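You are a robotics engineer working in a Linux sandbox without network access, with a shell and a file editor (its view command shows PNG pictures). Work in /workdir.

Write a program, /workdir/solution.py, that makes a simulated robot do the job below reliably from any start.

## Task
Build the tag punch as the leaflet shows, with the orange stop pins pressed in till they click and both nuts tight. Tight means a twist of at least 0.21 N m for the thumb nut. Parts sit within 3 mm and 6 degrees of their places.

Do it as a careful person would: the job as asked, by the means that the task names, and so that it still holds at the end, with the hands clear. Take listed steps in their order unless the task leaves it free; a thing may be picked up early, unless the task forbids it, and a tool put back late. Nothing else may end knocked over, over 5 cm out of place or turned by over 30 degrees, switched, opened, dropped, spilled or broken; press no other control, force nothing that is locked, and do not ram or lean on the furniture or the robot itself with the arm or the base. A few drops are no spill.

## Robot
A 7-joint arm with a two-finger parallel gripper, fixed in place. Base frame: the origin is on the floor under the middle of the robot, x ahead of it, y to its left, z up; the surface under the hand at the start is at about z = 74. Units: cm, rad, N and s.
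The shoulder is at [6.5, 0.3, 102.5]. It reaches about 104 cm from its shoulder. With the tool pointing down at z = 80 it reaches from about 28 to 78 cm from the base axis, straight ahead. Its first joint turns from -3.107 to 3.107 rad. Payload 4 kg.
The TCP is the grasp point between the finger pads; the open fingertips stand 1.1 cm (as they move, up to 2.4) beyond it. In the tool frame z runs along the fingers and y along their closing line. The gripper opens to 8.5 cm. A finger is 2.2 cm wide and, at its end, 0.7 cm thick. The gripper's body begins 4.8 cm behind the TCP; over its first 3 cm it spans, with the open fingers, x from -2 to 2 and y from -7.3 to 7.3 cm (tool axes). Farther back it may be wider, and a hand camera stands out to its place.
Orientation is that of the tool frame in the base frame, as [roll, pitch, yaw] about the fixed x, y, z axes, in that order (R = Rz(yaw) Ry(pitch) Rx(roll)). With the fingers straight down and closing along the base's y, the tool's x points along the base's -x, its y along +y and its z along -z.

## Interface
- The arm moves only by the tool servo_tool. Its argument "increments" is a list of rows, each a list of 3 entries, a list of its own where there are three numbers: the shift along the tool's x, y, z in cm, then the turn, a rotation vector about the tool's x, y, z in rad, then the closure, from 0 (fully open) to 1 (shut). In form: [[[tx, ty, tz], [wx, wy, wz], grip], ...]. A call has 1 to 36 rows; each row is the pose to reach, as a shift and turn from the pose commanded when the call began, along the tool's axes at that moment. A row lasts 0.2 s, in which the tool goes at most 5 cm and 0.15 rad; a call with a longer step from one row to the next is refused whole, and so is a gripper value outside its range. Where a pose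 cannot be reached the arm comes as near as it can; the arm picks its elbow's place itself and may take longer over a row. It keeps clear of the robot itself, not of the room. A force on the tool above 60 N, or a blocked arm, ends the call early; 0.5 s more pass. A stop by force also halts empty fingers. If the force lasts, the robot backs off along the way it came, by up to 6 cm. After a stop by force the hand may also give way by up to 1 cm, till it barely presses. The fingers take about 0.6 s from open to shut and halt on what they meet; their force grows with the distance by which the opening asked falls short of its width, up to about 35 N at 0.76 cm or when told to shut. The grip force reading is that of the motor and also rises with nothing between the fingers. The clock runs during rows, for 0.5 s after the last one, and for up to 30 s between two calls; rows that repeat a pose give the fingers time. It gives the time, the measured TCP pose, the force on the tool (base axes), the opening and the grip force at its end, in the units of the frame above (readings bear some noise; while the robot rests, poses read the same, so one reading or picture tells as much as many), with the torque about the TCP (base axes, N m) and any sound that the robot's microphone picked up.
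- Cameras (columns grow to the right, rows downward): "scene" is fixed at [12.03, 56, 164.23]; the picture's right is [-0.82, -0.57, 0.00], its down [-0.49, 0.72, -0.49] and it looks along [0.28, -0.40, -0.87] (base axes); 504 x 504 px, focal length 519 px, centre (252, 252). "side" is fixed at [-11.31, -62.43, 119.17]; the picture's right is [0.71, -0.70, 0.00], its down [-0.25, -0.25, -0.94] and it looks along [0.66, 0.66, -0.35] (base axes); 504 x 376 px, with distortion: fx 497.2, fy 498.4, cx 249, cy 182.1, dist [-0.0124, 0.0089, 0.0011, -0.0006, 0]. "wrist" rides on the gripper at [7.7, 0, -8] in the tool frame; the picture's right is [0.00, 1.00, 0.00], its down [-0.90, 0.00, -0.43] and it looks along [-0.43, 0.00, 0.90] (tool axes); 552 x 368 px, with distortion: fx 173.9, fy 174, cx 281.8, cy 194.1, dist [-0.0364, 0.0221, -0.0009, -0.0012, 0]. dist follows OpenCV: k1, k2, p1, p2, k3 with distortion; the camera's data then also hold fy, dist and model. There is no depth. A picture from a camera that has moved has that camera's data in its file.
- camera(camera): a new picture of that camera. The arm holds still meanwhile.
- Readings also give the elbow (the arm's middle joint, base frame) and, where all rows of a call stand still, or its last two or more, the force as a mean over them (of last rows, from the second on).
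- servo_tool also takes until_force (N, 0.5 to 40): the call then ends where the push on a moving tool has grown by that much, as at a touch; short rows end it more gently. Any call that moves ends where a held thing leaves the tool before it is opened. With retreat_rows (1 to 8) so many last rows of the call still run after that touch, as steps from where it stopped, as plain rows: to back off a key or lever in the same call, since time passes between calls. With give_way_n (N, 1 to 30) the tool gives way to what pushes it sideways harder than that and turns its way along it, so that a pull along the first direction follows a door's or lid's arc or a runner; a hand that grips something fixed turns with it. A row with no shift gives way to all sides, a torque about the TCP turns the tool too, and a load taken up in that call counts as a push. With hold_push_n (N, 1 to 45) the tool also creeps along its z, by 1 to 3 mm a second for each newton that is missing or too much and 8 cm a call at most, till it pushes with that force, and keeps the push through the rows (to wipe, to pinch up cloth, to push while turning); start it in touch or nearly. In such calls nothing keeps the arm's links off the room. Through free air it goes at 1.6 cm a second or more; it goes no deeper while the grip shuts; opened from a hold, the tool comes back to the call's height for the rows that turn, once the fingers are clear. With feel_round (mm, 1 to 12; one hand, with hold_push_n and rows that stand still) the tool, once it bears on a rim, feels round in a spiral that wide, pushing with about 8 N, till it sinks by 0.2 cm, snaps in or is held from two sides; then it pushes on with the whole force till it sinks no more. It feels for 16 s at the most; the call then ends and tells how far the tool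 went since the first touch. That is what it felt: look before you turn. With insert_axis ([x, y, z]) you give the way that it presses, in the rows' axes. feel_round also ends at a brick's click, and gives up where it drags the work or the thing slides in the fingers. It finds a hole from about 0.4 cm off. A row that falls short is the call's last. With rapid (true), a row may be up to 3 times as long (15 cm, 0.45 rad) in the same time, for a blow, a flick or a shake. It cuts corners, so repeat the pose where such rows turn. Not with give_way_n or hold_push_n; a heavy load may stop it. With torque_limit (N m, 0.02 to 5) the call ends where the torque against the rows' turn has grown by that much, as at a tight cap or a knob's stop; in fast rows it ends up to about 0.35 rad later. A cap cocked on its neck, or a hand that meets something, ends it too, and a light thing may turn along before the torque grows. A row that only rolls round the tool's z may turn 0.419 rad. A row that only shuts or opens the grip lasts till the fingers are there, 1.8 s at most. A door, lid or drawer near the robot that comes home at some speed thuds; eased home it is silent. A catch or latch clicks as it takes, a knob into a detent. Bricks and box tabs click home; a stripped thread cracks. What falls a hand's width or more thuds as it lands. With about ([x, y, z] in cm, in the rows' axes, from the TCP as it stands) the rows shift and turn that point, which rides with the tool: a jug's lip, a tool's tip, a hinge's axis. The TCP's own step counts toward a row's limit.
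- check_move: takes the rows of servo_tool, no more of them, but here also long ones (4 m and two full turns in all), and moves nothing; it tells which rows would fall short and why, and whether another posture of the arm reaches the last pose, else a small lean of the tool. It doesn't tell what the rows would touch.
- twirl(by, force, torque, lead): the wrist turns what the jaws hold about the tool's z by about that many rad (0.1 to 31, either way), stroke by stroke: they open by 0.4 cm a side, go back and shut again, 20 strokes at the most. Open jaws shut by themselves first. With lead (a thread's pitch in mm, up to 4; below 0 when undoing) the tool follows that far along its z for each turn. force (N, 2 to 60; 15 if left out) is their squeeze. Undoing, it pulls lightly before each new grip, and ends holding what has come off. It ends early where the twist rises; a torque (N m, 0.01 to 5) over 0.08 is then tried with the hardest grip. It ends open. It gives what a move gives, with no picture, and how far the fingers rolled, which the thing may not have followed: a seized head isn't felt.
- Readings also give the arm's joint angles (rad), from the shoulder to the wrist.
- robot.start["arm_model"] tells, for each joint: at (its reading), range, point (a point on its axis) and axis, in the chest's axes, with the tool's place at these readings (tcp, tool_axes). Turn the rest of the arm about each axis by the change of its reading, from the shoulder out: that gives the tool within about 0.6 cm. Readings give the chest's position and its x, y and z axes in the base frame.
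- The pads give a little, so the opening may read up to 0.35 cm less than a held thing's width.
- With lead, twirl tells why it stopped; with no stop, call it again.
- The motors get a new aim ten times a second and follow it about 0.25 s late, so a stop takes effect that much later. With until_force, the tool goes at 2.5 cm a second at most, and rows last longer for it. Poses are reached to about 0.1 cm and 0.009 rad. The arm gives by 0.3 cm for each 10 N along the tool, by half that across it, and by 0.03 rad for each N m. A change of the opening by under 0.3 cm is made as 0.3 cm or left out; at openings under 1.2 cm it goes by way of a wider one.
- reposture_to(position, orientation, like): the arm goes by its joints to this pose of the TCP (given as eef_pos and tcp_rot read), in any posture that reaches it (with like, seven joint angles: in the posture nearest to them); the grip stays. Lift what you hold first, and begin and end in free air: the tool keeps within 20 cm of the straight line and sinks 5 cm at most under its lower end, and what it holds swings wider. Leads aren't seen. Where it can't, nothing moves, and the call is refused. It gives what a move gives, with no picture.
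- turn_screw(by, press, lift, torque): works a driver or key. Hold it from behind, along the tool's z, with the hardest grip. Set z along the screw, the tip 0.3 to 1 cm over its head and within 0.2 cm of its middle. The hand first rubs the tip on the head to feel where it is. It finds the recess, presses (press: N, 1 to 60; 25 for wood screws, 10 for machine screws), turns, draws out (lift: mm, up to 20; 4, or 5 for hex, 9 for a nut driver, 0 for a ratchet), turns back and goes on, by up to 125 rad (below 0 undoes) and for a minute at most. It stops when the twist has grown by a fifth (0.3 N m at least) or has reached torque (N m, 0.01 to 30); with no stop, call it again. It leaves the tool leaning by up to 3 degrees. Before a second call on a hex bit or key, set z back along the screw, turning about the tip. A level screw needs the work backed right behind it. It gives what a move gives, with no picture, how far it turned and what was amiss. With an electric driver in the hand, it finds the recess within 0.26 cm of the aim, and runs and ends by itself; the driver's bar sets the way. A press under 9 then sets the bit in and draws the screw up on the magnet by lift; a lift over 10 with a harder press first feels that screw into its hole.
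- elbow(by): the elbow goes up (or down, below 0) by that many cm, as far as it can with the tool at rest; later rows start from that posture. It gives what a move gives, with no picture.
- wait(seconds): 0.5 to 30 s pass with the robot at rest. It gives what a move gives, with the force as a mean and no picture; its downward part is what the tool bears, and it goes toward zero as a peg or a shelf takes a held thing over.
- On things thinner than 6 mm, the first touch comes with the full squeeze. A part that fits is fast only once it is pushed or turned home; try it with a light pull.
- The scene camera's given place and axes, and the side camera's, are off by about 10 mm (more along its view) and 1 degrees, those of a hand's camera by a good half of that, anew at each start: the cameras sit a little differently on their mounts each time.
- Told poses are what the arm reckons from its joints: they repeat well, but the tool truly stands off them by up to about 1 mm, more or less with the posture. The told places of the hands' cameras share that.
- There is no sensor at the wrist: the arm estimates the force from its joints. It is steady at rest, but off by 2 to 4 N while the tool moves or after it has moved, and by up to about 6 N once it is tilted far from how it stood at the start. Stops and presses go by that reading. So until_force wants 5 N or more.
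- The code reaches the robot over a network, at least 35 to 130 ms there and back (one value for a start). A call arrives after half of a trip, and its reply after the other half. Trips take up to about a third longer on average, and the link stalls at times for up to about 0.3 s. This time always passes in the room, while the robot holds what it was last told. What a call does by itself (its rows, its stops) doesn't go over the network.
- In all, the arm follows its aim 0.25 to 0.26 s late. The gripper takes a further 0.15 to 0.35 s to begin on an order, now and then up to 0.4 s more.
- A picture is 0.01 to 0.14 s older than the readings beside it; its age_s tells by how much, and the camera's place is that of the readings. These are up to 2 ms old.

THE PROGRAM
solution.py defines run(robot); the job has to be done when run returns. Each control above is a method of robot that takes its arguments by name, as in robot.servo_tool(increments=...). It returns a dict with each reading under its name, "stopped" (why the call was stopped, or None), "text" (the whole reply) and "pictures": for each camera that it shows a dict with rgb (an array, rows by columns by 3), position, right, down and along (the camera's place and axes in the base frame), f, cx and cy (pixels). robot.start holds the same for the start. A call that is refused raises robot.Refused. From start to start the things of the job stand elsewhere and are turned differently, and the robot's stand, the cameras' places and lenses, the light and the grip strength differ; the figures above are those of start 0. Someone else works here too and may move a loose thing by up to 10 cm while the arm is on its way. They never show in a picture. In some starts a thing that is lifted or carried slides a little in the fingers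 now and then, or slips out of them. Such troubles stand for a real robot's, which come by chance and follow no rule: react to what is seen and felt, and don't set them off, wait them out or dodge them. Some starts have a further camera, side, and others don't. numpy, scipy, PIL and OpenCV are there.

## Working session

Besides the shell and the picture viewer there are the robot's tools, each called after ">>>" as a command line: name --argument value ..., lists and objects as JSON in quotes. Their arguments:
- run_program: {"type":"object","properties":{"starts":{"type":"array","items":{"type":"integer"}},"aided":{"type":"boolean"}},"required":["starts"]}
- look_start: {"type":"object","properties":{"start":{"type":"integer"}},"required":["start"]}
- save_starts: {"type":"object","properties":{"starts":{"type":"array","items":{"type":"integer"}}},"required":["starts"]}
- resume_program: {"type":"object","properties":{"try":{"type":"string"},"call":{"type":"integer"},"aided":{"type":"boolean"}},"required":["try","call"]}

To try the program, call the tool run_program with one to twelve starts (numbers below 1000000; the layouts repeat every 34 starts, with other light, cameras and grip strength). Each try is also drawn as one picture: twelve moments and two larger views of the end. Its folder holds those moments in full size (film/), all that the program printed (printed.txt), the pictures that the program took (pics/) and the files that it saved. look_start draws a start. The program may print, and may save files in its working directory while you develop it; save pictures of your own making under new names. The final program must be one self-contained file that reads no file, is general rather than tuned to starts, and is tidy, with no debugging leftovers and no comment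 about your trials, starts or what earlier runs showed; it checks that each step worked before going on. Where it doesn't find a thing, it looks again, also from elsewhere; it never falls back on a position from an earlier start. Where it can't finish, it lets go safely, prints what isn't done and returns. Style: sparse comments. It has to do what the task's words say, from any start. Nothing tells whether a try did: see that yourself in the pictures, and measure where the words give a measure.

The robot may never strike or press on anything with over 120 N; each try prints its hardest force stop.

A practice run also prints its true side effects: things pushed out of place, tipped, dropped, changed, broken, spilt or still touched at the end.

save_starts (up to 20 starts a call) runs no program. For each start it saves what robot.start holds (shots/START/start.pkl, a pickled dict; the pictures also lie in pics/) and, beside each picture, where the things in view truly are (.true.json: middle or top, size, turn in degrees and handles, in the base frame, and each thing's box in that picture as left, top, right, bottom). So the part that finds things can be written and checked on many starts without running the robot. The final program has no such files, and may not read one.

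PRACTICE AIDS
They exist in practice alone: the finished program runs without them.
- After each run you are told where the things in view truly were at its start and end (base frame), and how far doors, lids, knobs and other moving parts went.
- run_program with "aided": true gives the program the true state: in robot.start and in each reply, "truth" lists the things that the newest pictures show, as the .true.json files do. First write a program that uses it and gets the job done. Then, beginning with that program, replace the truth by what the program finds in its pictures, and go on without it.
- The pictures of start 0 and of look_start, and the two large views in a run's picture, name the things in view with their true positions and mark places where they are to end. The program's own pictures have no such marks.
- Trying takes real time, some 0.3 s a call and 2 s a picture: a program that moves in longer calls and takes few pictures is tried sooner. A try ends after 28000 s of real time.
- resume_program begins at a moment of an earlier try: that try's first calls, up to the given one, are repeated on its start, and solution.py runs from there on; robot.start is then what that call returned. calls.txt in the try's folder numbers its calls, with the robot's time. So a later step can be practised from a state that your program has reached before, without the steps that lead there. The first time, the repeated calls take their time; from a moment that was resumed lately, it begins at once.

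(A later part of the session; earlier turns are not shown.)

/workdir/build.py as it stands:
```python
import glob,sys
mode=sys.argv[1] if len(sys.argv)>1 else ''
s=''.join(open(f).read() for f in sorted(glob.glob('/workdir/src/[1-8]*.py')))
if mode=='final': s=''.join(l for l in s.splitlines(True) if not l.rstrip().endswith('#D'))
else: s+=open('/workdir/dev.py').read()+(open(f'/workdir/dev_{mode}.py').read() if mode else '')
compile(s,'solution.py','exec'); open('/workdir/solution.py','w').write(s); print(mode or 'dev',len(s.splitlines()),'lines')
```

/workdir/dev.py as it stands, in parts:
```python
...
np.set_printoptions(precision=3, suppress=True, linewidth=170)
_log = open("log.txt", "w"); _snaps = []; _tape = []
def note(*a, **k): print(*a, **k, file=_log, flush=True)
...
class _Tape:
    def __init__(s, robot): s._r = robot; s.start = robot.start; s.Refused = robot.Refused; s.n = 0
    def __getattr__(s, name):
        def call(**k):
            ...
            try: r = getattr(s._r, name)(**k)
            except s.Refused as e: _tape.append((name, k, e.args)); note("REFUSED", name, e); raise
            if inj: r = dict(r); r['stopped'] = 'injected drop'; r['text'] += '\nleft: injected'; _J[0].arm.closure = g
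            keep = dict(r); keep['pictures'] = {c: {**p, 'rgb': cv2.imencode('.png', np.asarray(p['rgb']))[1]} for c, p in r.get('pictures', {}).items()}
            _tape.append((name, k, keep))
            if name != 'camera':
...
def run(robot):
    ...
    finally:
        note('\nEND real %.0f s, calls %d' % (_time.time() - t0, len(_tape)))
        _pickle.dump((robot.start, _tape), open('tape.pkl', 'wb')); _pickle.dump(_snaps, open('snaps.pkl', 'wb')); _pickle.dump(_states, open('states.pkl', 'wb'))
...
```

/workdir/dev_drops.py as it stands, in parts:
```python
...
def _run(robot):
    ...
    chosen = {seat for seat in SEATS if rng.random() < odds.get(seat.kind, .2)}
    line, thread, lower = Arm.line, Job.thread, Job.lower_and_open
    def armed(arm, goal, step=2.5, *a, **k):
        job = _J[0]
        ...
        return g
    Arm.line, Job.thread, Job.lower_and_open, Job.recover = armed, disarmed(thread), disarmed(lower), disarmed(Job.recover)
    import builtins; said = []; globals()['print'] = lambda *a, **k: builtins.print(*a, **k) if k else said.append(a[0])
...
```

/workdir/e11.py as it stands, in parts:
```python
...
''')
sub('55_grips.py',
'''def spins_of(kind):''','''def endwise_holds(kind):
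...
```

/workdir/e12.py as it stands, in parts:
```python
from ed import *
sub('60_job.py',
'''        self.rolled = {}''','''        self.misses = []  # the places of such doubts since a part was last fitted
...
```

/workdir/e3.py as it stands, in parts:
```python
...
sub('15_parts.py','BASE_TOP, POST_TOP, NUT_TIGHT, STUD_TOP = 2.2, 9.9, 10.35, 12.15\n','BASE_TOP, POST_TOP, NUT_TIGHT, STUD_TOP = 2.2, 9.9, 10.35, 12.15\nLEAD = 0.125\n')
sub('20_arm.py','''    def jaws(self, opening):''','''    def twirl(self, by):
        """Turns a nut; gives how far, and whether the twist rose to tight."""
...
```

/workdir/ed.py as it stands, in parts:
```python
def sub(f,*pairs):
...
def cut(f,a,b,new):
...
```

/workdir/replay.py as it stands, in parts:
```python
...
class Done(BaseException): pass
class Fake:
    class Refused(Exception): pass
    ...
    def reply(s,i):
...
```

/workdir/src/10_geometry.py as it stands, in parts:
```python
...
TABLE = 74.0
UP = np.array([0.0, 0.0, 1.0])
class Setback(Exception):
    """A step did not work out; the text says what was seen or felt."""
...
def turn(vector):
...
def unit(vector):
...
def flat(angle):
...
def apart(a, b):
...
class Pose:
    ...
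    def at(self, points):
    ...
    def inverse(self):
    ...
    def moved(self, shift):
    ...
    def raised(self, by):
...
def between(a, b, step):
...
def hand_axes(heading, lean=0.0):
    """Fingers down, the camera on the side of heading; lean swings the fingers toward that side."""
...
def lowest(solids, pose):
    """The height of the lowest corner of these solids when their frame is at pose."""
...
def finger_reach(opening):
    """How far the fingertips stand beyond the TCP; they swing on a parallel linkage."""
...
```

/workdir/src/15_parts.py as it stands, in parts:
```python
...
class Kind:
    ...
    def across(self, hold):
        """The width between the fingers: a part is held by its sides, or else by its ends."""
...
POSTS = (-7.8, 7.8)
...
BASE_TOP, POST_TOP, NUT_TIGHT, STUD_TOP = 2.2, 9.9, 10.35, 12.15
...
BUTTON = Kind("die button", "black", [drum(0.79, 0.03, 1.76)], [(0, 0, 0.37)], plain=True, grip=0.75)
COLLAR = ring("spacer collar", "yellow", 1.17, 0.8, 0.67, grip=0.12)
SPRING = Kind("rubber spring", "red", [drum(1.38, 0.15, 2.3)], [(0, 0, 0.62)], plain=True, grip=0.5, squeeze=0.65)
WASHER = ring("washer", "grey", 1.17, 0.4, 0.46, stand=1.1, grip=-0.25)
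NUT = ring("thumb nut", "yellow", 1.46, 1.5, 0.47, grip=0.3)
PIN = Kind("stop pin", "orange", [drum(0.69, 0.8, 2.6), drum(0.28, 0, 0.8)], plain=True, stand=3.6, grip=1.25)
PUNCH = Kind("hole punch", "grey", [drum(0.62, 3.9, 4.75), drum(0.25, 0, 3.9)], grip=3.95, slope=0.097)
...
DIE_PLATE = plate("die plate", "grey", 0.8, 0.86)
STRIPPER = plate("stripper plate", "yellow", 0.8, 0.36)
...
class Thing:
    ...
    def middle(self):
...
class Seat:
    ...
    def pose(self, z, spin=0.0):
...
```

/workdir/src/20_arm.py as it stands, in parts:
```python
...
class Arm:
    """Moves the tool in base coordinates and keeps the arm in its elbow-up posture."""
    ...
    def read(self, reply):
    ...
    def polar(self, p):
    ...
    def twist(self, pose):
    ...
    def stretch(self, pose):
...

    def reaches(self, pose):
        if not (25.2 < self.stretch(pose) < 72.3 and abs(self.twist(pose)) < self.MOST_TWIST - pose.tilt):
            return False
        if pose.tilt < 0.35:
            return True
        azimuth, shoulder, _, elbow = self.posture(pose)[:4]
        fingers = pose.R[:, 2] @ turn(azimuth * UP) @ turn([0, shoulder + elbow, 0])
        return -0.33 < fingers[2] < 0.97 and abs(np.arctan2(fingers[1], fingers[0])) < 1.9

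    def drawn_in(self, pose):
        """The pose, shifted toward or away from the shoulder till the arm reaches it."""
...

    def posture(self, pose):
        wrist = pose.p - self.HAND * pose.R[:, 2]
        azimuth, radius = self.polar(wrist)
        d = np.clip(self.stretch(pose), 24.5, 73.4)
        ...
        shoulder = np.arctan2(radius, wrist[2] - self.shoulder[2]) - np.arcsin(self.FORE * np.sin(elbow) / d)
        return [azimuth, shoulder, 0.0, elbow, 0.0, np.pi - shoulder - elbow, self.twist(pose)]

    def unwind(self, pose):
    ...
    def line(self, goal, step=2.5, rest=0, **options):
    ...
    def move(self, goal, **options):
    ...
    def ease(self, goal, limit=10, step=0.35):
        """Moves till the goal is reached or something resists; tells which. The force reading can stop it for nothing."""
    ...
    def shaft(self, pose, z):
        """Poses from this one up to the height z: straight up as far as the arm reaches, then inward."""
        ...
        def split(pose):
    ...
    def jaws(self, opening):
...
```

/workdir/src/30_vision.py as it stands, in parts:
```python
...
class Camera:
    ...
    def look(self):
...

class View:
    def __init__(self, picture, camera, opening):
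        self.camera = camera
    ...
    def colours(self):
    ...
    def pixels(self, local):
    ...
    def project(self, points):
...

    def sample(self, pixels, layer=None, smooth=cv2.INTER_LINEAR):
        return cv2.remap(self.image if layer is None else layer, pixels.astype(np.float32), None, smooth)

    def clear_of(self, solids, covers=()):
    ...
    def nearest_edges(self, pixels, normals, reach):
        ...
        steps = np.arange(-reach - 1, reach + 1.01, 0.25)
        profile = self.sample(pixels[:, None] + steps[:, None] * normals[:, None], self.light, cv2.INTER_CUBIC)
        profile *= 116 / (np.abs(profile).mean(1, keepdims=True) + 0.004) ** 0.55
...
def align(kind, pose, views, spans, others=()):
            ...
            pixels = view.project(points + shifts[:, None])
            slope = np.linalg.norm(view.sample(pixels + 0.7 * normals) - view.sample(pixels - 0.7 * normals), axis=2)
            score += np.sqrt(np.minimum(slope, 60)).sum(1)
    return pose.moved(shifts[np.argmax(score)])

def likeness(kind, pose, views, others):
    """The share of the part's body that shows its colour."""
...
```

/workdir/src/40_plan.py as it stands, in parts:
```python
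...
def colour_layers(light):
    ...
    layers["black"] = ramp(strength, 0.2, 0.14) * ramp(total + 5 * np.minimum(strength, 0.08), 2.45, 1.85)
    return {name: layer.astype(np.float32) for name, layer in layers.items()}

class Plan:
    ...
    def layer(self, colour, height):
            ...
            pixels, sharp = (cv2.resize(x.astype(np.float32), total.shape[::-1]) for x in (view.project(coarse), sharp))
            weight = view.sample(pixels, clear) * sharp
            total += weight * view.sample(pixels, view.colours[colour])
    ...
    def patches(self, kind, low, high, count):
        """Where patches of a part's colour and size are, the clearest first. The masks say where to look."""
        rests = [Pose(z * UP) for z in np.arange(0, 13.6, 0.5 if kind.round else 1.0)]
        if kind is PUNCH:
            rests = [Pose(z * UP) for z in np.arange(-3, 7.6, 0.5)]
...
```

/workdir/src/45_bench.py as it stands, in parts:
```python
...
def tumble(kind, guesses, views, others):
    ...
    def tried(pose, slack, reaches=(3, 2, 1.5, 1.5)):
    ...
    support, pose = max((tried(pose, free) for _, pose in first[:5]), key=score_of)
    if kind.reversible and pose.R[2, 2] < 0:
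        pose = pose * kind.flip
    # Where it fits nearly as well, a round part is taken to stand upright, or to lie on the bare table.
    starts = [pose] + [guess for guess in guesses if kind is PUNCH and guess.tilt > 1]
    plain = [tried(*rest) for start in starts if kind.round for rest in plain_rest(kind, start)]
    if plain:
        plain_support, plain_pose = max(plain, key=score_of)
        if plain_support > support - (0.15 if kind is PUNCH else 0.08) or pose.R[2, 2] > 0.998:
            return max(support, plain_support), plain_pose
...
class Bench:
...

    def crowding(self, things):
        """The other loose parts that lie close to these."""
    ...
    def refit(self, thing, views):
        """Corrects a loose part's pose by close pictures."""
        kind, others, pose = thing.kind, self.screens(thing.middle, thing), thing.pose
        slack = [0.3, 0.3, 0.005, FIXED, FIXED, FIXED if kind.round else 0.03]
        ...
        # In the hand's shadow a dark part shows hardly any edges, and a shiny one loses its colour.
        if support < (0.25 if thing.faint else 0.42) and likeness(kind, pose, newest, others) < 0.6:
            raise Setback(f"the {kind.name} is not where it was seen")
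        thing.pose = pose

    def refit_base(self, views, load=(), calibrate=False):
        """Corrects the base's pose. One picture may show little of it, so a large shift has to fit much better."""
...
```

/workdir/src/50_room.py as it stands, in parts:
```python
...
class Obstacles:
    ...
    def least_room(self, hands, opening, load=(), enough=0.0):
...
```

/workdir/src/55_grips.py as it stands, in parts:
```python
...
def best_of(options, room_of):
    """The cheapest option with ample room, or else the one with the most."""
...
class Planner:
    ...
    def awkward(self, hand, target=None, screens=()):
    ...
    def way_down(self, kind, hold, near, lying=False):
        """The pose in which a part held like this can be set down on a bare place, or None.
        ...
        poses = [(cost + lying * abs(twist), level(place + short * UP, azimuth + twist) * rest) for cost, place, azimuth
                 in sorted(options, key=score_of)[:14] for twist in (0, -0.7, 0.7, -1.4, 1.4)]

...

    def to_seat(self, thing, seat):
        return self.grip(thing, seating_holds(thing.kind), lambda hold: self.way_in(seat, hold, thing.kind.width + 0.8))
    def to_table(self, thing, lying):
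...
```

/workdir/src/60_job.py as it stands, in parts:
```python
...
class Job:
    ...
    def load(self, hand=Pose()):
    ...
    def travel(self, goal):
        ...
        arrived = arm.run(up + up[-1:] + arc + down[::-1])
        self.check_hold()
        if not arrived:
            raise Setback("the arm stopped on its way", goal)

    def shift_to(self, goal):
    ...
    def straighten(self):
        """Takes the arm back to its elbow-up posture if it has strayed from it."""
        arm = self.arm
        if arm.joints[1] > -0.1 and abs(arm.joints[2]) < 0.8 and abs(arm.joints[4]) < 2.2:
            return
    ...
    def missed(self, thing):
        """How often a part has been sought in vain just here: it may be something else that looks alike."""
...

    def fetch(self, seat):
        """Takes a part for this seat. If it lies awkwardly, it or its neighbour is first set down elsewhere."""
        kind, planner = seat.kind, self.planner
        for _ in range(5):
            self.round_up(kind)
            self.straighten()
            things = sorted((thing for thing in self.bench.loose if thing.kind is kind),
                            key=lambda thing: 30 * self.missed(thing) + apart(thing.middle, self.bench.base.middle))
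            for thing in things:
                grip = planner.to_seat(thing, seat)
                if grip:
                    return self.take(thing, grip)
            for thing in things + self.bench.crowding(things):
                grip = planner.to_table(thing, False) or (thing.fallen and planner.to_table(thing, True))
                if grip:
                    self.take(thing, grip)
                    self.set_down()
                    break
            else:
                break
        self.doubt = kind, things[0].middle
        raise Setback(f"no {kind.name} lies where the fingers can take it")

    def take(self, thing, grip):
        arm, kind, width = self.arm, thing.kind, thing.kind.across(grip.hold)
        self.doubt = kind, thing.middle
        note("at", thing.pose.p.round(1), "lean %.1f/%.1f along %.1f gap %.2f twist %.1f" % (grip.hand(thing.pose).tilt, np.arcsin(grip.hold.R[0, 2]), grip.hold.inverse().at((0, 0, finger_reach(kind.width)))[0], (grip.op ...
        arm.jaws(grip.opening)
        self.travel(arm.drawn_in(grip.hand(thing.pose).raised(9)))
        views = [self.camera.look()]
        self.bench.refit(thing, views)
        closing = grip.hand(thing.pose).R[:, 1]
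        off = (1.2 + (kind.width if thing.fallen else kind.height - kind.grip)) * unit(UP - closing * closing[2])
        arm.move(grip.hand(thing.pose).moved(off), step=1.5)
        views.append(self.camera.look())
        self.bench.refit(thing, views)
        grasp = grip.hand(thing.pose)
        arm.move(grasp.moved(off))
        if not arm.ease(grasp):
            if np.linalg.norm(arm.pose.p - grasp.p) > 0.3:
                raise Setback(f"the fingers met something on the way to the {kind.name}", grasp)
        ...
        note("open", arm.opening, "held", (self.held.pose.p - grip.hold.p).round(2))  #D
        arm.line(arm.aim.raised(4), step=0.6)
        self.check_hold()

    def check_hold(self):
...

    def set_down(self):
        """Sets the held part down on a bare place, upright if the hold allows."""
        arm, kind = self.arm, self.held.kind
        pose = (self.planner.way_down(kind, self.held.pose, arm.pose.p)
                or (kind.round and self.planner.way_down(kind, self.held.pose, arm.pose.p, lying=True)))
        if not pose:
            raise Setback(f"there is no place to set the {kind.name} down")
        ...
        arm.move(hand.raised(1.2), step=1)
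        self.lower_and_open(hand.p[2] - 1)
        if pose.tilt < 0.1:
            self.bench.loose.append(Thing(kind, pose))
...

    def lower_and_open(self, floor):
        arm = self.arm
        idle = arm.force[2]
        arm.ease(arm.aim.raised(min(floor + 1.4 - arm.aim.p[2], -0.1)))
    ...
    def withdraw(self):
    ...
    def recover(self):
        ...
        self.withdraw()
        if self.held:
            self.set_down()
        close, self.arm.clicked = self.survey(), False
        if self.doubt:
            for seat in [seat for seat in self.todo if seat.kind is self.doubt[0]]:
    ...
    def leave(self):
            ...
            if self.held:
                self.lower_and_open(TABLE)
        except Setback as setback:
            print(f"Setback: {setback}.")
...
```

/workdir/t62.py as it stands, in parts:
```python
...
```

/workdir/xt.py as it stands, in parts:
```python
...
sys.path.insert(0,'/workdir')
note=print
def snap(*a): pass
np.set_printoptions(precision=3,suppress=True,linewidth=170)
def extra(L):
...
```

```bash
cd /workdir; cat > t63.py <<'E'
from xt import *
import re
def post(arm,pose):
    az,s,_,e=arm.posture(pose)[:4]
    M=turn([0,-s-e,0])@turn(-az*UP)@pose.R
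    return np.array([-np.arctan2(M[1,2],M[0,2]),np.arccos(M[2,2]),np.arctan2(M[2,1],M[2,0])])
for d in sorted(glob.glob('runs/0[2-3]*_start*')):
    run=d[5:]
    if run<'024': continue
    try: start,tape=pickle.load(open(d+'/tape.pkl','rb'))
    except Exception: continue
    arm=Arm(types.SimpleNamespace(start=start)); last=-9
    for i,(name,k,r) in enumerate(tape):
        if name!='servo_tool' or isinstance(r,tuple) or len(k['increments'])<10: continue
        arm.read(r); bad='out of reach' in r['text']
        if arm.pose.tilt>.55 and i>last+3:
            last=i; w=arm.pose.p-30.95*arm.pose.R[:,2]
            print(run,i+1,'BAD' if bad else 'ok ','r%.0f z%.0f tilt %.2f tw %5.2f wr%.0f'%(arm.polar(arm.pose.p)[1],arm.pose.p[2],arm.pose.tilt,arm.twist(arm.pose),arm.polar(w)[1]),post(arm,arm.pose).round(1),np.round(arm.joints,1)[2:])
    del tape
E
python3 t63.py | sort -k3,3 -k6,6 | awk 'NR<=90'
```

```text
026_start47 639 BAD r50 z85 tilt 1.41 tw -0.72 wr34 [1.8 1.4 3. ] [-0.6  2.1  2.   2.1 -3.1]
031_start62 501 BAD r44 z89 tilt 1.26 tw -0.73 wr30 [1.7 1.3 3.1] [-0.9  2.3  1.8  2.1 -3.1]
031_start71 974 BAD r42 z93 tilt 1.21 tw -0.69 wr27 [ 1.7  1.2 -3.1] [-1.   2.4  1.7  2.  -3.1]
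031_start72 748 BAD r41 z92 tilt 1.23 tw -0.81 wr29 [ 1.5  1.2 -3.1] [ 0.7  2.4  1.5  0.8 -3.1]
031_start72 752 BAD r41 z93 tilt 1.23 tw -0.78 wr29 [ 1.5  1.2 -3.1] [ 0.6  2.4  1.5  0.8 -3.1]
031_start72 756 BAD r41 z93 tilt 1.24 tw -0.78 wr29 [ 1.5  1.2 -3.1] [ 0.7  2.4  1.5  0.8 -3.1]
031_start72 762 BAD r41 z93 tilt 1.24 tw -0.78 wr29 [ 1.5  1.2 -3.1] [ 0.7  2.4  1.5  0.8 -3.1]
031_start72 893 BAD r41 z97 tilt 1.23 tw -0.78 wr29 [ 1.5  1.2 -2.9] [ 0.7  2.4  1.5  0.8 -2.9]
031_start73 1420 BAD r38 z92 tilt 1.10 tw -0.75 wr26 [ 1.6  1.1 -3.1] [-0.2  2.5  1.6  1.2 -3.1]
031_start73 770 BAD r39 z90 tilt 1.05 tw -0.71 wr25 [ 1.7  1.  -3.1] [-1.2  2.5  1.6  2.  -3.1]
024_start24 156 ok  r49 z90 tilt 1.01 tw -1.21 wr47 [ 1.1  1.2 -2.5] [-0.2  1.8  1.2  1.3 -2.6]
025_start37 484 ok  r88 z86 tilt 0.60 tw -0.11 wr71 [ 0.1  0.8 -0.2] [ 0.1  0.5 -0.   0.8 -0.2]
025_start37 493 ok  r54 z91 tilt 0.60 tw -0.44 wr39 [ 1.1  0.4 -1.6] [ 0.6  2.   0.1  0.2 -0.7]
025_start41 488 ok  r87 z86 tilt 0.60 tw -0.33 wr71 [ 0.3  0.9 -0.5] [ 0.2  0.5  0.1  0.9 -0.5]
025_start41 497 ok  r49 z91 tilt 0.60 tw -0.51 wr35 [ 1.2  0.4 -1.8] [ 0.8  2.1  0.2  0.2 -0.9]
025_start60 378 ok  r81 z86 tilt 0.70 tw -0.98 wr72 [ 0.7  1.2 -1.4] [ 0.4  0.4  0.3  1.2 -1.3]
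025_start60 387 ok  r47 z91 tilt 0.70 tw  1.25 wr45 [-0.8  1.   2.2] [-1.5  1.8  0.7  0.9  0.9]
025_start60 396 ok  r50 z82 tilt 0.70 tw  1.12 wr45 [-1.1  0.8  2.4] [-1.3  1.8  0.8  0.6  0.8]
025_start60 401 ok  r50 z110 tilt 0.70 tw  1.12 wr45 [-0.7  1.3  1.7] [-1.7  1.5  0.4  1.2  0.8]
025_start60 409 ok  r37 z77 tilt 0.60 tw  0.32 wr29 [-1.7  0.6  2.6] [-0.9  2.3 -0.8 -0.1  1.8]
025_start60 424 ok  r50 z86 tilt 0.77 tw -0.68 wr68 [-0.3  1.9 -0.5] [-0.7  0.8  0.1  1.9 -0.7]
025_start60 429 ok  r50 z77 tilt 0.77 tw -0.67 wr68 [-0.3  1.8 -0.4] [-0.7  0.8  0.2  1.8 -0.7]
025_start60 433 ok  r62 z91 tilt 0.80 tw  1.34 wr61 [-0.8  1.3  2. ] [-1.4  1.1  0.5  1.2  1.2]
025_start60 442 ok  r64 z82 tilt 0.80 tw  1.23 wr61 [-0.9  1.1  2.1] [-1.3  1.2  0.6  1.   1.2]
025_start60 447 ok  r64 z110 tilt 0.80 tw  1.23 wr61 [-0.8  1.6  1.6] [-1.5  0.8  0.4  1.4  1.1]
026_start43 1154 ok  r64 z92 tilt 0.79 tw -0.22 wr43 [ 1.8  0.2 -2.1] [ 0.4  1.9 -0.5 -0.1  0.2]
026_start43 1167 ok  r64 z110 tilt 1.26 tw -1.44 wr67 [ 1.2  1.8 -1.8] [ 1.9  0.7 -0.5  1.6 -1.2]
026_start43 1265 ok  r64 z85 tilt 0.85 tw -1.45 wr65 [ 0.8  1.4 -2.1] [ 0.5  1.   0.4  1.3 -1.9]
026_start43 1274 ok  r64 z90 tilt 0.84 tw -1.45 wr65 [ 0.8  1.5 -2. ] [ 0.5  1.   0.4  1.3 -1.8]
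026_start43 1317 ok  r64 z86 tilt 1.11 tw  1.52 wr68 [-1.   1.7  2.2] [-0.8  0.7 -0.3  1.5  1.9]
026_start43 271 ok  r42 z90 tilt 0.92 tw  0.85 wr62 [0.4 1.8 0.5] [-0.1  1.2  0.5  1.8  0.4]
026_start43 382 ok  r64 z80 tilt 1.10 tw -0.72 wr47 [ 1.8  1.  -2.8] [ 1.1  1.8  0.1  0.  -1.6]
026_start43 394 ok  r64 z110 tilt 1.10 tw -0.72 wr47 [ 1.3  1.  -1.9] [ 1.2  1.6  0.3  0.5 -1.2]
026_start47 1060 ok  r50 z83 tilt 1.10 tw -0.73 wr35 [ 1.8  1.1 -3.1] [-0.7  2.2  1.9  1.7 -2.9]
026_start47 643 ok  r51 z83 tilt 1.42 tw -0.73 wr35 [1.8 1.4 3. ] [-0.6  2.1  2.   2.  -3.1]
026_start47 654 ok  r51 z108 tilt 1.42 tw -0.76 wr35 [ 1.7  1.3 -2.6] [-0.7  2.1  1.8  1.7 -2.6]
031_start62 514 ok  r46 z108 tilt 1.25 tw -1.43 wr51 [ 1.   1.7 -2.3] [-0.2  1.5  1.1  1.8 -2.4]
031_start65 291 ok  r48 z80 tilt 1.10 tw -0.73 wr34 [1.8 1.1 3.1] [-0.5  2.2  1.9  1.6 -3.1]
031_start65 401 ok  r65 z90 tilt 0.84 tw -0.90 wr54 [ 1.1  0.9 -2. ] [ 1.2  1.5 -0.5  0.6 -0.8]
031_start65 414 ok  r65 z110 tilt 1.10 tw -1.43 wr67 [ 1.1  1.8 -1.7] [ 1.6  0.6 -0.3  1.6 -1.3]
031_start65 759 ok  r57 z85 tilt 1.00 tw -1.64 wr65 [ 0.8  1.6 -2.3] [ 0.7  1.   0.3  1.4 -2. ]
031_start65 828 ok  r64 z83 tilt 1.10 tw  0.72 wr46 [-1.8  1.   2.7] [-1.1  1.8 -0.4  0.1  1.9]
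031_start65 838 ok  r63 z110 tilt 1.10 tw  0.72 wr46 [-1.3  1.   1.9] [-1.1  1.6 -0.6  0.5  1.5]
031_start65 884 ok  r61 z90 tilt 0.82 tw  0.57 wr44 [-1.5  0.6  2.2] [-1.   1.8  0.8  0.1  0.1]
031_start65 894 ok  r61 z84 tilt 0.63 tw -1.37 wr67 [-0.6  1.5 -1. ] [-0.6  0.8 -0.1  1.4 -1.2]
031_start70 213 ok  r52 z86 tilt 0.63 tw -1.37 wr59 [-0.6  1.3 -0.8] [-0.3  1.3 -0.4  1.3 -1. ]
031_start70 222 ok  r52 z90 tilt 0.80 tw  1.18 wr48 [-1.   1.1  2.3] [-1.3  1.7  0.4  0.7  1.2]
031_start70 269 ok  r51 z86 tilt 0.63 tw -1.40 wr57 [-0.6  1.3 -0.8] [-0.   1.3 -0.6  1.3 -0.8]
031_start70 278 ok  r57 z88 tilt 0.94 tw  0.72 wr41 [-1.6  0.8  2.6] [-1.1  1.9  0.6  0.1  0.7]
031_start70 291 ok  r57 z110 tilt 0.94 tw  0.72 wr41 [-1.1  1.   1.7] [-1.5  1.7  0.3  0.6  0.6]
031_start70 406 ok  r50 z80 tilt 1.10 tw  0.72 wr35 [-1.9  1.1 -3.1] [-1.1  2.1 -0.1 -0.1  1.8]
031_start70 420 ok  r50 z110 tilt 1.10 tw  0.73 wr35 [-1.3  1.1  2.1] [-1.4  2.  -0.5  0.4  1.5]
031_start70 482 ok  r56 z80 tilt 1.11 tw  1.44 wr59 [-1.   1.4  2.5] [-0.9  1.3 -0.1  1.1  2. ]
031_start70 494 ok  r56 z110 tilt 1.10 tw  1.44 wr59 [-1.   1.7  2. ] [-1.1  1.1 -0.3  1.4  1.6]
031_start70 832 ok  r52 z83 tilt 1.10 tw  0.73 wr36 [-1.8  1.1  3. ] [-1.   2.1  0.9 -0.2  0.6]
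031_start70 845 ok  r52 z110 tilt 1.10 tw  0.74 wr36 [-1.3  1.1  2.1] [-1.7  1.9  0.7  0.5  0.4]
031_start71 1047 ok  r42 z83 tilt 1.41 tw  0.74 wr28 [-1.6  1.4 -2.8] [-1.1  2.3  0.5  0.   1.6]
031_start71 1058 ok  r42 z110 tilt 1.41 tw  0.73 wr28 [-1.5  1.4  2.6] [-1.8  2.3  0.   0.1  1.2]
031_start71 1233 ok  r88 z86 tilt 0.60 tw -0.11 wr71 [ 0.1  0.8 -0.2] [ 0.1  0.5  0.   0.8 -0.2]
031_start71 1242 ok  r54 z91 tilt 0.60 tw -0.44 wr39 [ 1.1  0.4 -1.6] [ 0.6  2.   0.1  0.2 -0.7]
031_start71 217 ok  r47 z85 tilt 0.79 tw  0.75 wr65 [0.4 1.8 0.5] [-0.2  1.   0.5  1.8  0.4]
031_start71 277 ok  r46 z81 tilt 0.63 tw -0.72 wr34 [ 1.7  0.5 -2.7] [ 0.1  2.2  1.7  0.5 -2.7]
031_start71 308 ok  r45 z80 tilt 1.10 tw -0.73 wr31 [1.8 1.1 3. ] [-0.8  2.3  1.9  1.9 -3.1]
031_start71 319 ok  r45 z110 tilt 1.10 tw -0.73 wr31 [ 1.3  1.1 -2.2] [-1.3  2.1  1.5  1.6 -2.2]
031_start71 987 ok  r41 z108 tilt 1.26 tw  0.74 wr28 [-1.4  1.3  2.5] [-1.6  2.3  2.2 -0.4 -1.1]
031_start72 210 ok  r56 z85 tilt 0.78 tw  0.81 wr45 [-1.3  0.8  2.3] [-1.2  1.8  0.7  0.4  0.6]
031_start72 221 ok  r64 z90 tilt 0.73 tw -1.64 wr66 [-0.7  1.5 -1.2] [-0.5  0.9 -0.3  1.4 -1.3]
031_start72 253 ok  r64 z80 tilt 1.10 tw  0.73 wr47 [-1.8  1.   2.8] [-1.1  1.7 -0.2  0.   1.7]
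031_start72 263 ok  r64 z110 tilt 1.10 tw  0.73 wr47 [-1.3  1.   1.9] [-1.1  1.6 -0.5  0.5  1.4]
031_start73 1472 ok  r55 z83 tilt 1.10 tw  0.72 wr39 [-1.8  1.   2.9] [-1.   2.   1.1 -0.2  0.4]
031_start73 1484 ok  r55 z110 tilt 1.10 tw  0.72 wr39 [-1.4  1.   2. ] [-1.8  1.8  0.8  0.5  0.3]
031_start73 1539 ok  r63 z83 tilt 1.10 tw  0.72 wr46 [-1.8  1.   2.7] [-1.1  1.8 -0.3  0.   1.8]
031_start73 1551 ok  r62 z110 tilt 1.10 tw  0.72 wr45 [-1.3  1.   1.9] [-1.1  1.6 -0.5  0.5  1.4]
031_start73 256 ok  r64 z87 tilt 0.70 tw  0.09 wr48 [-1.3  0.5  1.5] [-0.9  1.7  0.6  0.2 -0.1]
031_start73 307 ok  r64 z90 tilt 0.95 tw  0.39 wr52 [-1.3  0.9  1.9] [-1.4  1.6  0.8  0.6  0.4]
031_start73 439 ok  r64 z86 tilt 0.87 tw  1.72 wr61 [-0.9  1.2  2.4] [-1.1  1.2  0.2  1.   1.8]
031_start73 539 ok  r66 z90 tilt 0.74 tw  0.30 wr46 [-1.4  0.3  1.7] [-0.6  1.7  0.9  0.1 -0.3]
031_start73 732 ok  r63 z86 tilt 0.80 tw -1.77 wr65 [ 0.8  1.4 -2.3] [ 0.6  1.   0.3  1.2 -2.1]
031_start73 783 ok  r38 z108 tilt 1.16 tw -1.48 wr44 [ 0.9  1.7 -2.4] [-0.   1.7  0.9  1.7 -2.4]
```

```bash
cd /workdir; df -h . | tail -1; du -sh runs; cp -r src bak/src_031; cat ed.py; grep -n "tape.pkl" *.py | cut -c1-120; grep -n "\.image\|\.colours" src/*.py dev*.py xt.py t34.py t59.py | cut -c1-170
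```

```text
/dev/vda        252G   11G   71G  14% /
8.8G	runs
def sub(f,*pairs):
    f='/workdir/src/'+f if '/' not in f else f
    s=open(f).read()
    for a,b in zip(pairs[::2],pairs[1::2]):
        assert s.count(a)==1,(f,a,s.count(a)); s=s.replace(a,b)
    open(f,'w').write(s)
def cut(f,a,b,new):
    f='/workdir/src/'+f
    s=open(f).read(); i=s.index(a); j=s.index(b,i) if b else len(s)
    open(f,'w').write(s[:i]+new+s[j:])
dev.py:55:        _pickle.dump((robot.start, _tape), open('tape.pkl', 'wb')); _pickle.dump(_snaps, open('snaps.pkl', 'wb
pic.py:4:st,tape=pickle.load(open(f'/workdir/runs/{run}/tape.pkl','rb'))
replay.py:6:        s.start,s.tape=pickle.load(open(f'/workdir/runs/{run}/tape.pkl','rb')); s.i=0; s.stop=stop
solution.py:1846:        _pickle.dump((robot.start, _tape), open('tape.pkl', 'wb')); _pickle.dump(_snaps, open('snaps.pk
t21.py:3:    st,tape=pickle.load(open(f'runs/021_start{s}/tape.pkl','rb')); c=0
t32.py:3:    try: st,tape=pickle.load(open(d+'/tape.pkl','rb'))
t63.py:10:    try: start,tape=pickle.load(open(d+'/tape.pkl','rb'))
tp.py:2:st,tape=pickle.load(open(f'/workdir/runs/{sys.argv[1]}/tape.pkl','rb'))
src/30_vision.py:38:        self.image = 255 * self.light ** (1 / 2.2)
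src/30_vision.py:67:        return ((pixels > border) & (pixels < np.array(self.image.shape[1::-1]) - 1 - border)).all(-1)
src/30_vision.py:70:        return cv2.remap(self.image if layer is None else layer, pixels.astype(np.float32), None, smooth)
src/30_vision.py:74:        height, width = self.image.shape[:2]
src/30_vision.py:132:        shades += list(view.sample(pixels[None], view.colours[kind.colour])[0, shown])
src/40_plan.py:50:            total += weight * view.sample(pixels, view.colours[colour])
src/45_bench.py:86:    return all(np.mean([view.sample(view.project(side)[None], view.colours["green"]) for view in views]) > 0.6
dev.py:14:    im = cv2.warpAffine(np.clip(255 * (view.image[..., ::-1] / 255) ** .8, 0, 255).astype(np.uint8), M, (size, size), flags=cv2.INTER_CUBIC)
xt.py:17:    im=np.clip(255*(view.image[lo[1]:hi[1],lo[0]:hi[0],::-1]/255)**.8,0,255).astype(np.uint8)
t34.py:9:    return cv2.warpAffine(np.clip(255*(v.image[...,::-1]/255)**.8,0,255).astype(np.uint8),M,(size,size),flags=cv2.INTER_CUBIC)
```

```bash
cd /workdir; cat > e13.py <<'E'
from ed import *
# --- reach
cut('20_arm.py','    def reaches(self, pose):','    def drawn_in(','''    def reaches(self, pose):
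        if not (25.2 < self.stretch(pose) < 72.3 and abs(self.twist(pose)) < self.MOST_TWIST - min(pose.tilt, 0.7)):
            return False
        if pose.tilt < 0.35:
            return True
        roll, bend, twist = self.posture(pose)[4:]
        return abs(roll) < 1.9 and 0.25 < bend < 1.9 and abs(twist) < 2.6

''')
sub('20_arm.py','''    def posture(self, pose):
''','''    def posture(self, pose):
        """The joint angles for a pose, with the elbow right above the line from shoulder to wrist."""
''','''        return [azimuth, shoulder, 0.0, elbow, 0.0, np.pi - shoulder - elbow, self.twist(pose)]
''','''        hand = turn([0, -shoulder - elbow, 0]) @ turn(-azimuth * UP) @ pose.R
        return [azimuth, shoulder, 0.0, elbow, -np.arctan2(hand[1, 2], hand[0, 2]),
                np.arccos(np.clip(hand[2, 2], -1, 1)), np.arctan2(hand[2, 1], hand[2, 0])]
''')
sub('55_grips.py','for twist in (0, -0.7, 0.7, -1.4, 1.4)]','for twist in (0, 0.6, -0.6, 1.1, -1.1, 1.5, -1.5, 1.9)]')
# --- memory
sub('30_vision.py','''        self.image = 255 * self.light ** (1 / 2.2)
''','','self.image.shape[1::-1]','self.light.shape[1::-1]','self.image.shape[:2]','self.light.shape[:2]',
'''    def sample(self, pixels, layer=None, smooth=cv2.INTER_LINEAR):
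        return cv2.remap(self.image if layer is None else layer, pixels.astype(np.float32), None, smooth)
''','''    def shade(self, pixels, colour):
        return sample(self.colours[colour], pixels) / np.float32(255)
''','''class View:
''','''def sample(layer, pixels, smooth=cv2.INTER_LINEAR):
    return cv2.remap(layer, pixels.astype(np.float32), None, smooth)


class View:
''','self.sample(pixels[:, None] + steps[:, None] * normals[:, None], self.light, cv2.INTER_CUBIC)','sample(self.light, pixels[:, None] + steps[:, None] * normals[:, None], cv2.INTER_CUBIC)',
'''            slope = np.linalg.norm(view.sample(pixels + 0.7 * normals) - view.sample(pixels - 0.7 * normals), axis=2)
            score += np.sqrt(np.minimum(slope, 60)).sum(1)
''','''            ahead, behind = (255 * sample(view.light, pixels + by * normals) ** (1 / 2.2) for by in (0.7, -0.7))
            score += np.sqrt(np.minimum(np.linalg.norm(ahead - behind, axis=2), 60)).sum(1)
''','view.sample(pixels[None], view.colours[kind.colour])','view.shade(pixels[None], kind.colour)')
sub('40_plan.py','layer.astype(np.float32) for name','np.round(255 * layer).astype(np.uint8) for name',
'view.sample(pixels, clear)','sample(clear, pixels)','view.sample(pixels, view.colours[colour])','view.shade(pixels, colour)',
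'''        rests = [Pose(z * UP) for z in np.arange(0, 13.6, 0.5 if kind.round else 1.0)]
''','''        rests = [Pose(z * UP) for z in np.arange(-1 if kind is PIN else 0, 13.6, 0.5 if kind.round else 1.0)]
''')
sub('45_bench.py','view.sample(view.project(side)[None], view.colours["green"])','view.shade(view.project(side)[None], "green")',
'''    if kind.reversible and pose.R[2, 2] < 0:
        pose = pose * kind.flip
''','''    if kind.reversible and pose.R[2, 2] < 0:
        pose = pose * kind.flip
    if kind is PIN:
        support, pose = max((support, pose), tried(pose * kind.flip, free), key=score_of)
''','''    starts = [pose] + [guess for guess in guesses if kind is PUNCH and guess.tilt > 1]
''','''    starts = [pose] + [guess for guess in guesses if kind in (PIN, PUNCH) and guess.tilt > 1.3]
''','''    def crowding(self, things):''','''    def posts_through(self, thing):
        """The middles of those of a part's holes that have a post in them."""
        holes = [thing.pose.at((x, y, thing.kind.centre[2])) for x, y, _ in thing.kind.holes]
        return [hole for hole in holes for x in POSTS
                if apart(hole, self.base.pose.at((x, 0, 0))) < 0.6 and hole[2] < TABLE + STUD_TOP + 0.3]

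    def crowding(self, things):''',
'''        """Corrects a loose part's pose by close pictures."""
''','''        """Corrects a loose part's pose by close pictures; tells whether the part still shows there."""
''','''        if support < (0.25 if thing.faint else 0.42) and likeness(kind, pose, newest, others) < 0.6:
            raise Setback(f"the {kind.name} is not where it was seen")
        thing.pose = pose
''','''        if support < (0.25 if thing.faint else 0.42) and likeness(kind, pose, newest, others) < 0.6:
            return False
        thing.pose = pose
        return True
''')
# --- drag
sub('55_grips.py','''    def to_seat(self, thing, seat):''','''    def way_out(self, thing):
        """The shut hand on top of a cornered part, and the shift that draws the part toward a bare place; or None."""
        obstacles, options = self.bench.obstacles(thing), []
        top = thing.middle + (thing.middle[2] - lowest([thing.kind.body], thing.pose)) * UP
        places = sorted((place for place, _ in self.bench.bare), key=lambda place: apart(place, top))[:10]
        for lean in (0, 0.3, -0.3, 0.6):
            for heading in np.arange(0, 2 * np.pi, np.pi / 8):
                axes = hand_axes(heading, lean)
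                hand = Pose(top + axes @ (1.1 * np.sign(lean), 0, -finger_reach(0)), axes)
                if self.arm.reaches(hand) and self.arm.reaches(hand.raised(4)):
                    cost = self.awkward(hand) + 2 * abs(lean)
                    options += [(cost + 0.1 * apart(place, top), (hand, 5 * unit((place - top) * (1, 1, 0)))) for place in places]

        def room_of(option, least):
            hand, shift = option
            return obstacles.least_room(between(hand, hand.moved(shift), 1) + self.arm.shaft(hand, TABLE + 18), 0, enough=least)

        return best_of(options, room_of)

    def to_seat(self, thing, seat):''')
cut('60_job.py','    def fetch(self, seat):','        grasp = grip.hand(thing.pose)\n','''    def fetch(self, seat):
        """Takes a part for this seat. If it lies awkwardly, it or its neighbour is first moved elsewhere."""
        kind = seat.kind
        for _ in range(5):
            self.round_up(kind)
            self.straighten()
            things = sorted((thing for thing in self.bench.loose if thing.kind is kind),
                            key=lambda thing: 30 * self.missed(thing) + apart(thing.middle, self.bench.base.middle))
            for thing in things:
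                grip = self.planner.to_seat(thing, seat)
                if grip:
                    return self.take(thing, grip)
            if not (any(map(self.put_aside, things + self.bench.crowding(things))) or self.drag(things[0])):
                break
        self.doubt = kind, things[0].middle
        raise Setback(f"no {kind.name} lies where the fingers can take it")

    def put_aside(self, thing):
        """Moves a part to a bare place, if there is a grip for that."""
        grip = self.planner.to_table(thing, False) or (thing.fallen and self.planner.to_table(thing, True))
        if grip:
            self.take(thing, grip)
            self.set_down(grip.hold)
        return bool(grip)

    def drag(self, thing):
        """Draws a part out of a corner with the shut fingertips, if there is room for that."""
        arm, way = self.arm, self.planner.way_out(thing)
        if way:
            hand, shift = way
            note("\\n  drag", thing.middle.round(1), shift.round(1), "tilt %.1f" % hand.tilt, end=" ")  #D
            self.doubt = thing.kind, thing.middle + shift / 2
            arm.jaws(0)
            self.travel(hand.raised(4))
            arm.move(hand.raised(1.2), step=1)
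            self.touch_down(hand.p[2] - 0.5)
            arm.ease(arm.aim.moved(shift), limit=6)
            arm.line(arm.aim.raised(3), step=0.8)
            self.withdraw()
        return bool(way)

    def take(self, thing, grip):
        arm, kind, width = self.arm, thing.kind, thing.kind.across(grip.hold)
        self.doubt, views = (kind, thing.middle), []

        def look_again():
            views.append(self.camera.look())
            if not self.bench.refit(thing, views):
                raise Setback(f"the {kind.name} is not where it was seen")

        note("at", thing.pose.p.round(1), "lean %.1f/%.1f along %.1f gap %.2f twist %.1f" % (grip.hand(thing.pose).tilt, np.arcsin(grip.hold.R[0, 2]), grip.hold.inverse().at((0, 0, finger_reach(kind.width)))[0], (grip.opening - width) / 2, arm.twist(grip.hand(thing.pose))), end=" ")  #D
        arm.jaws(grip.opening)
        self.travel(arm.drawn_in(grip.hand(thing.pose).raised(9)))
        look_again()
        closing = grip.hand(thing.pose).R[:, 1]
        off = (1.2 + (kind.width if thing.fallen else kind.height - kind.grip)) * unit(UP - closing * closing[2])
        arm.move(grip.hand(thing.pose).moved(off), step=1.5)
        look_again()
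''')
sub('60_job.py','''        arm.line(arm.aim.raised(4), step=0.6)
        self.check_hold()
''','''        holes = self.bench.posts_through(thing)
        if holes:
            self.draw_off(np.mean(holes, 0))
        arm.line(arm.aim.raised(4), step=0.6)
        self.check_hold()

    def draw_off(self, pivot):
        """Draws the held part off the posts. It is levelled first, since it would jam aslant."""
        arm = self.arm
        axis = (arm.pose * self.held.pose).R[:, 2]
        note("draw off", axis.round(2), end=" ")  #D
        arm.line(Pose(pivot, turn(np.cross(axis, UP))) * Pose(-pivot) * arm.aim, rest=1, touching=True)
        if not arm.ease(arm.aim.raised(TABLE + STUD_TOP + 1 - pivot[2])):
            raise Setback(f"the {self.held.kind.name} sticks on the posts")
''','''    def set_down(self):
        """Sets the held part down on a bare place, upright if the hold allows."""
        arm, kind = self.arm, self.held.kind
        pose = (self.planner.way_down(kind, self.held.pose, arm.pose.p)
                or (kind.round and self.planner.way_down(kind, self.held.pose, arm.pose.p, lying=True)))
''','''    def set_down(self, hold):
        """Sets the held part down on a bare place, upright if the hold allows."""
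        arm, kind = self.arm, self.held.kind
        pose = (self.planner.way_down(kind, hold, arm.pose.p)
                or (kind.round and self.planner.way_down(kind, hold, arm.pose.p, lying=True)))
''','''        self.lower_and_open(hand.p[2] - 1)
''','''        self.touch_down(hand.p[2] - 1)
        self.release()
''','''    def lower_and_open(self, floor):
        arm = self.arm
''','''    def touch_down(self, floor):
        """Lowers the hand till it bears lightly on something, at most to the height floor."""
        arm = self.arm
''','''        self.check_hold()
        self.release()

    def release''','''        self.check_hold()

    def release''','''                self.lower_and_open(TABLE)
''','''                self.touch_down(TABLE)
                self.release()
''','''        if self.held:
            self.set_down()
''','''        if self.held:
            self.straighten()
            self.set_down(self.held.pose)
''','''and abs(arm.joints[4]) < 2.2:''','''and abs(arm.joints[4]) < 2.2 and abs(arm.joints[6]) < 2.95:''')
# --- dev tools
sub('/workdir/dev.py','''_log = open''','''View.image = property(lambda v: 255 * v.light ** (1 / 2.2))
_tf = open('tape.pkl', 'wb')
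_log = open''',
'''s.Refused = robot.Refused; s.n = 0''','''s.Refused = robot.Refused; s.n = 0; _pickle.dump(robot.start, _tf)''',
'''_tape.append((name, k, e.args));''','''_tape.append(0); _pickle.dump((name, k, e.args), _tf);''',
'''_tape.append((name, k, keep))''','''_tape.append(0); _pickle.dump((name, k, keep), _tf); _tf.flush()''',
'''_pickle.dump((robot.start, _tape), open('tape.pkl', 'wb')); ''','''_tf.close(); ''',
"""calls %d' % (_time.time() - t0, len(_tape)))""","""calls %d, MB %d' % (_time.time() - t0, len(_tape), __import__('resource').getrusage(0).ru_maxrss / 1024))""")
sub('/workdir/replay.py',"pickle.load(open(f'/workdir/runs/{run}/tape.pkl','rb'))","load_tape(run)",'class Fake:','''def load_tape(run):
    f=open(f'/workdir/runs/{run}/tape.pkl','rb'); first=pickle.load(f)
    if isinstance(first,tuple): return first
    tape=[]
    while True:
        try: tape.append(pickle.load(f))
        except Exception: return first,tape
class Fake:''')
sub('/workdir/tp.py',"pickle.load(open(f'/workdir/runs/{sys.argv[1]}/tape.pkl','rb'))","__import__('replay').load_tape(sys.argv[1])")
sub('/workdir/xt.py','note=print\n','note=print\nView.image = property(lambda v: 255 * v.light ** (1 / 2.2))\n')
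sub('/workdir/dev_drops.py','Job.thread, Job.lower_and_open\n','Job.thread, Job.touch_down\n','Job.thread, Job.lower_and_open, Job.recover','Job.thread, Job.touch_down, Job.recover')
E
python3 e13.py && python3 build.py quick && python3 t62.py "031_start73:stop pin:171:14.6,63,75.7" "031_start73:stop pin:246:14.6,63,74.8" "031_start73:stop pin:350:13.7,64.4,75.1" "031_start73:stop pin:722:23.2,61.8,74.7" | grep True
```

```text
quick 1922 lines
   made out 0.93 [14.6 63.1 74.7] -> 0.56 [14.59 63.02 74.73] [-0.39 -0.9   0.2 ] True
   made out 0.90 [13.4 63.9 75.2] -> 0.58 [13.53 64.02 74.69] [-0.59 -0.81  0.  ] True
   made out 0.91 [13.8 64.1 75.2] -> 0.54 [13.84 64.2  74.69] [-0.38 -0.93 -0.  ] True
   made out 0.93 [23.  61.6 74.7] -> 0.66 [23.2  61.77 74.68] [0.29 0.95 0.14] True
```

View /workdir/v/o.png

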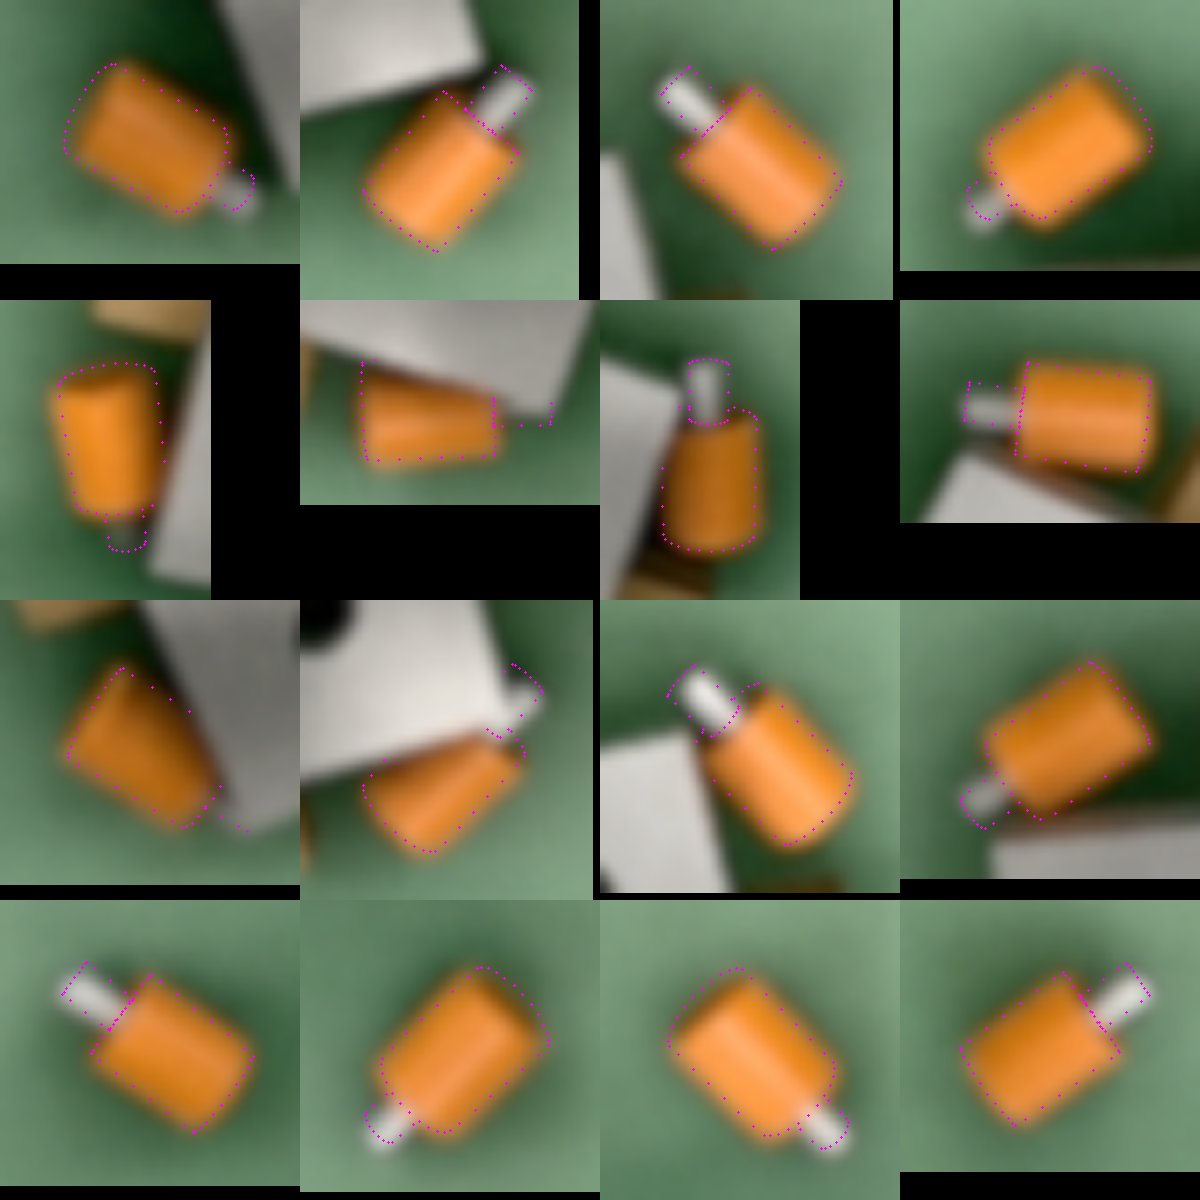

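```bash
cd /workdir; python3 - <<'E'
from ed import *
sub('45_bench.py','(0.15 if kind is PUNCH else 0.08)','(0.15 if kind in (PIN, PUNCH) else 0.08)')
E
cat > dev_drag.py <<'E'

Job.tighten = lambda s: None
_fetch, _thread = Job.fetch, Job.thread; _done = set(); _rng = np.random.default_rng()
def _fetch2(job, seat):
    kind = seat.kind
    if kind in (BUTTON, COLLAR, SPRING, NUT, WASHER) and kind not in _done:
        _done.add(kind); job.round_up(kind); job.straighten()
        thing = min((t for t in job.bench.loose if t.kind is kind), key=lambda t: job.arm.polar(t.middle)[1])
        if kind is WASHER: job.put_aside(thing); thing = job.bench.loose[-1]
        job.bench.bare, keep = [e for e in job.bench.bare if apart(e[0], thing.middle) > 5], job.bench.bare
        note('dragged', job.drag(thing), job.arm.force); job.bench.bare = keep
    return _fetch(job, seat)
def _thread2(job, seat, hand, gate, stop):
    if seat.kind in (DIE_PLATE, STRIPPER) and gate == POST_TOP and seat not in _done:
        _done.add(seat); _thread(job, seat, hand, gate, 8.0); arm = job.arm
        pose = arm.pose * job.held.pose; c = pose.at(seat.kind.centre); a = _rng.uniform(0, 6.28)
        arm.line(Pose(c, turn(0.125 * flat(a))) * Pose(-c) * arm.aim, rest=2, touching=True)
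        note('TILTED', round(a - pose.yaw, 2), arm.force, arm.reply['ft_torque']); job.doubt = seat.kind, arm.pose.p
        arm.jaws(5.0); job.held = None
        raise Setback('let go on the posts')
    return _thread(job, seat, hand, gate, stop)
Job.fetch, Job.thread = _fetch2, _thread2
E
python3 build.py drag; python3 - <<'E'
import re
s=open('/workdir/t61.py').read().split("hold=list")[0]+'''
bare(run,st,1042,b,v.camera); t0=time.time(); w=pl.way_out(th); print(w and (w[0].p,w[0].tilt,arm.twist(w[0]),w[1]),time.time()-t0)
'''
exec(s)
E
```

```text
drag 1942 lines
   made out 0.62 [34.1 26.8 74.2] -> 0.99 [34.15 26.86 74.2 ] [ 0. -0.  1.] True
   made out 0.47 [39.6 31.6 82.2] -> 0.00 [39.6  31.55 82.2 ] [ 0.81 -0.59  0.07] True
   made out 0.36 [36.6 27.8 80.2] -> 0.39 [36.34 27.95 80.18] [-0.74 -0.62  0.26] False
None 4.20340895652771
```

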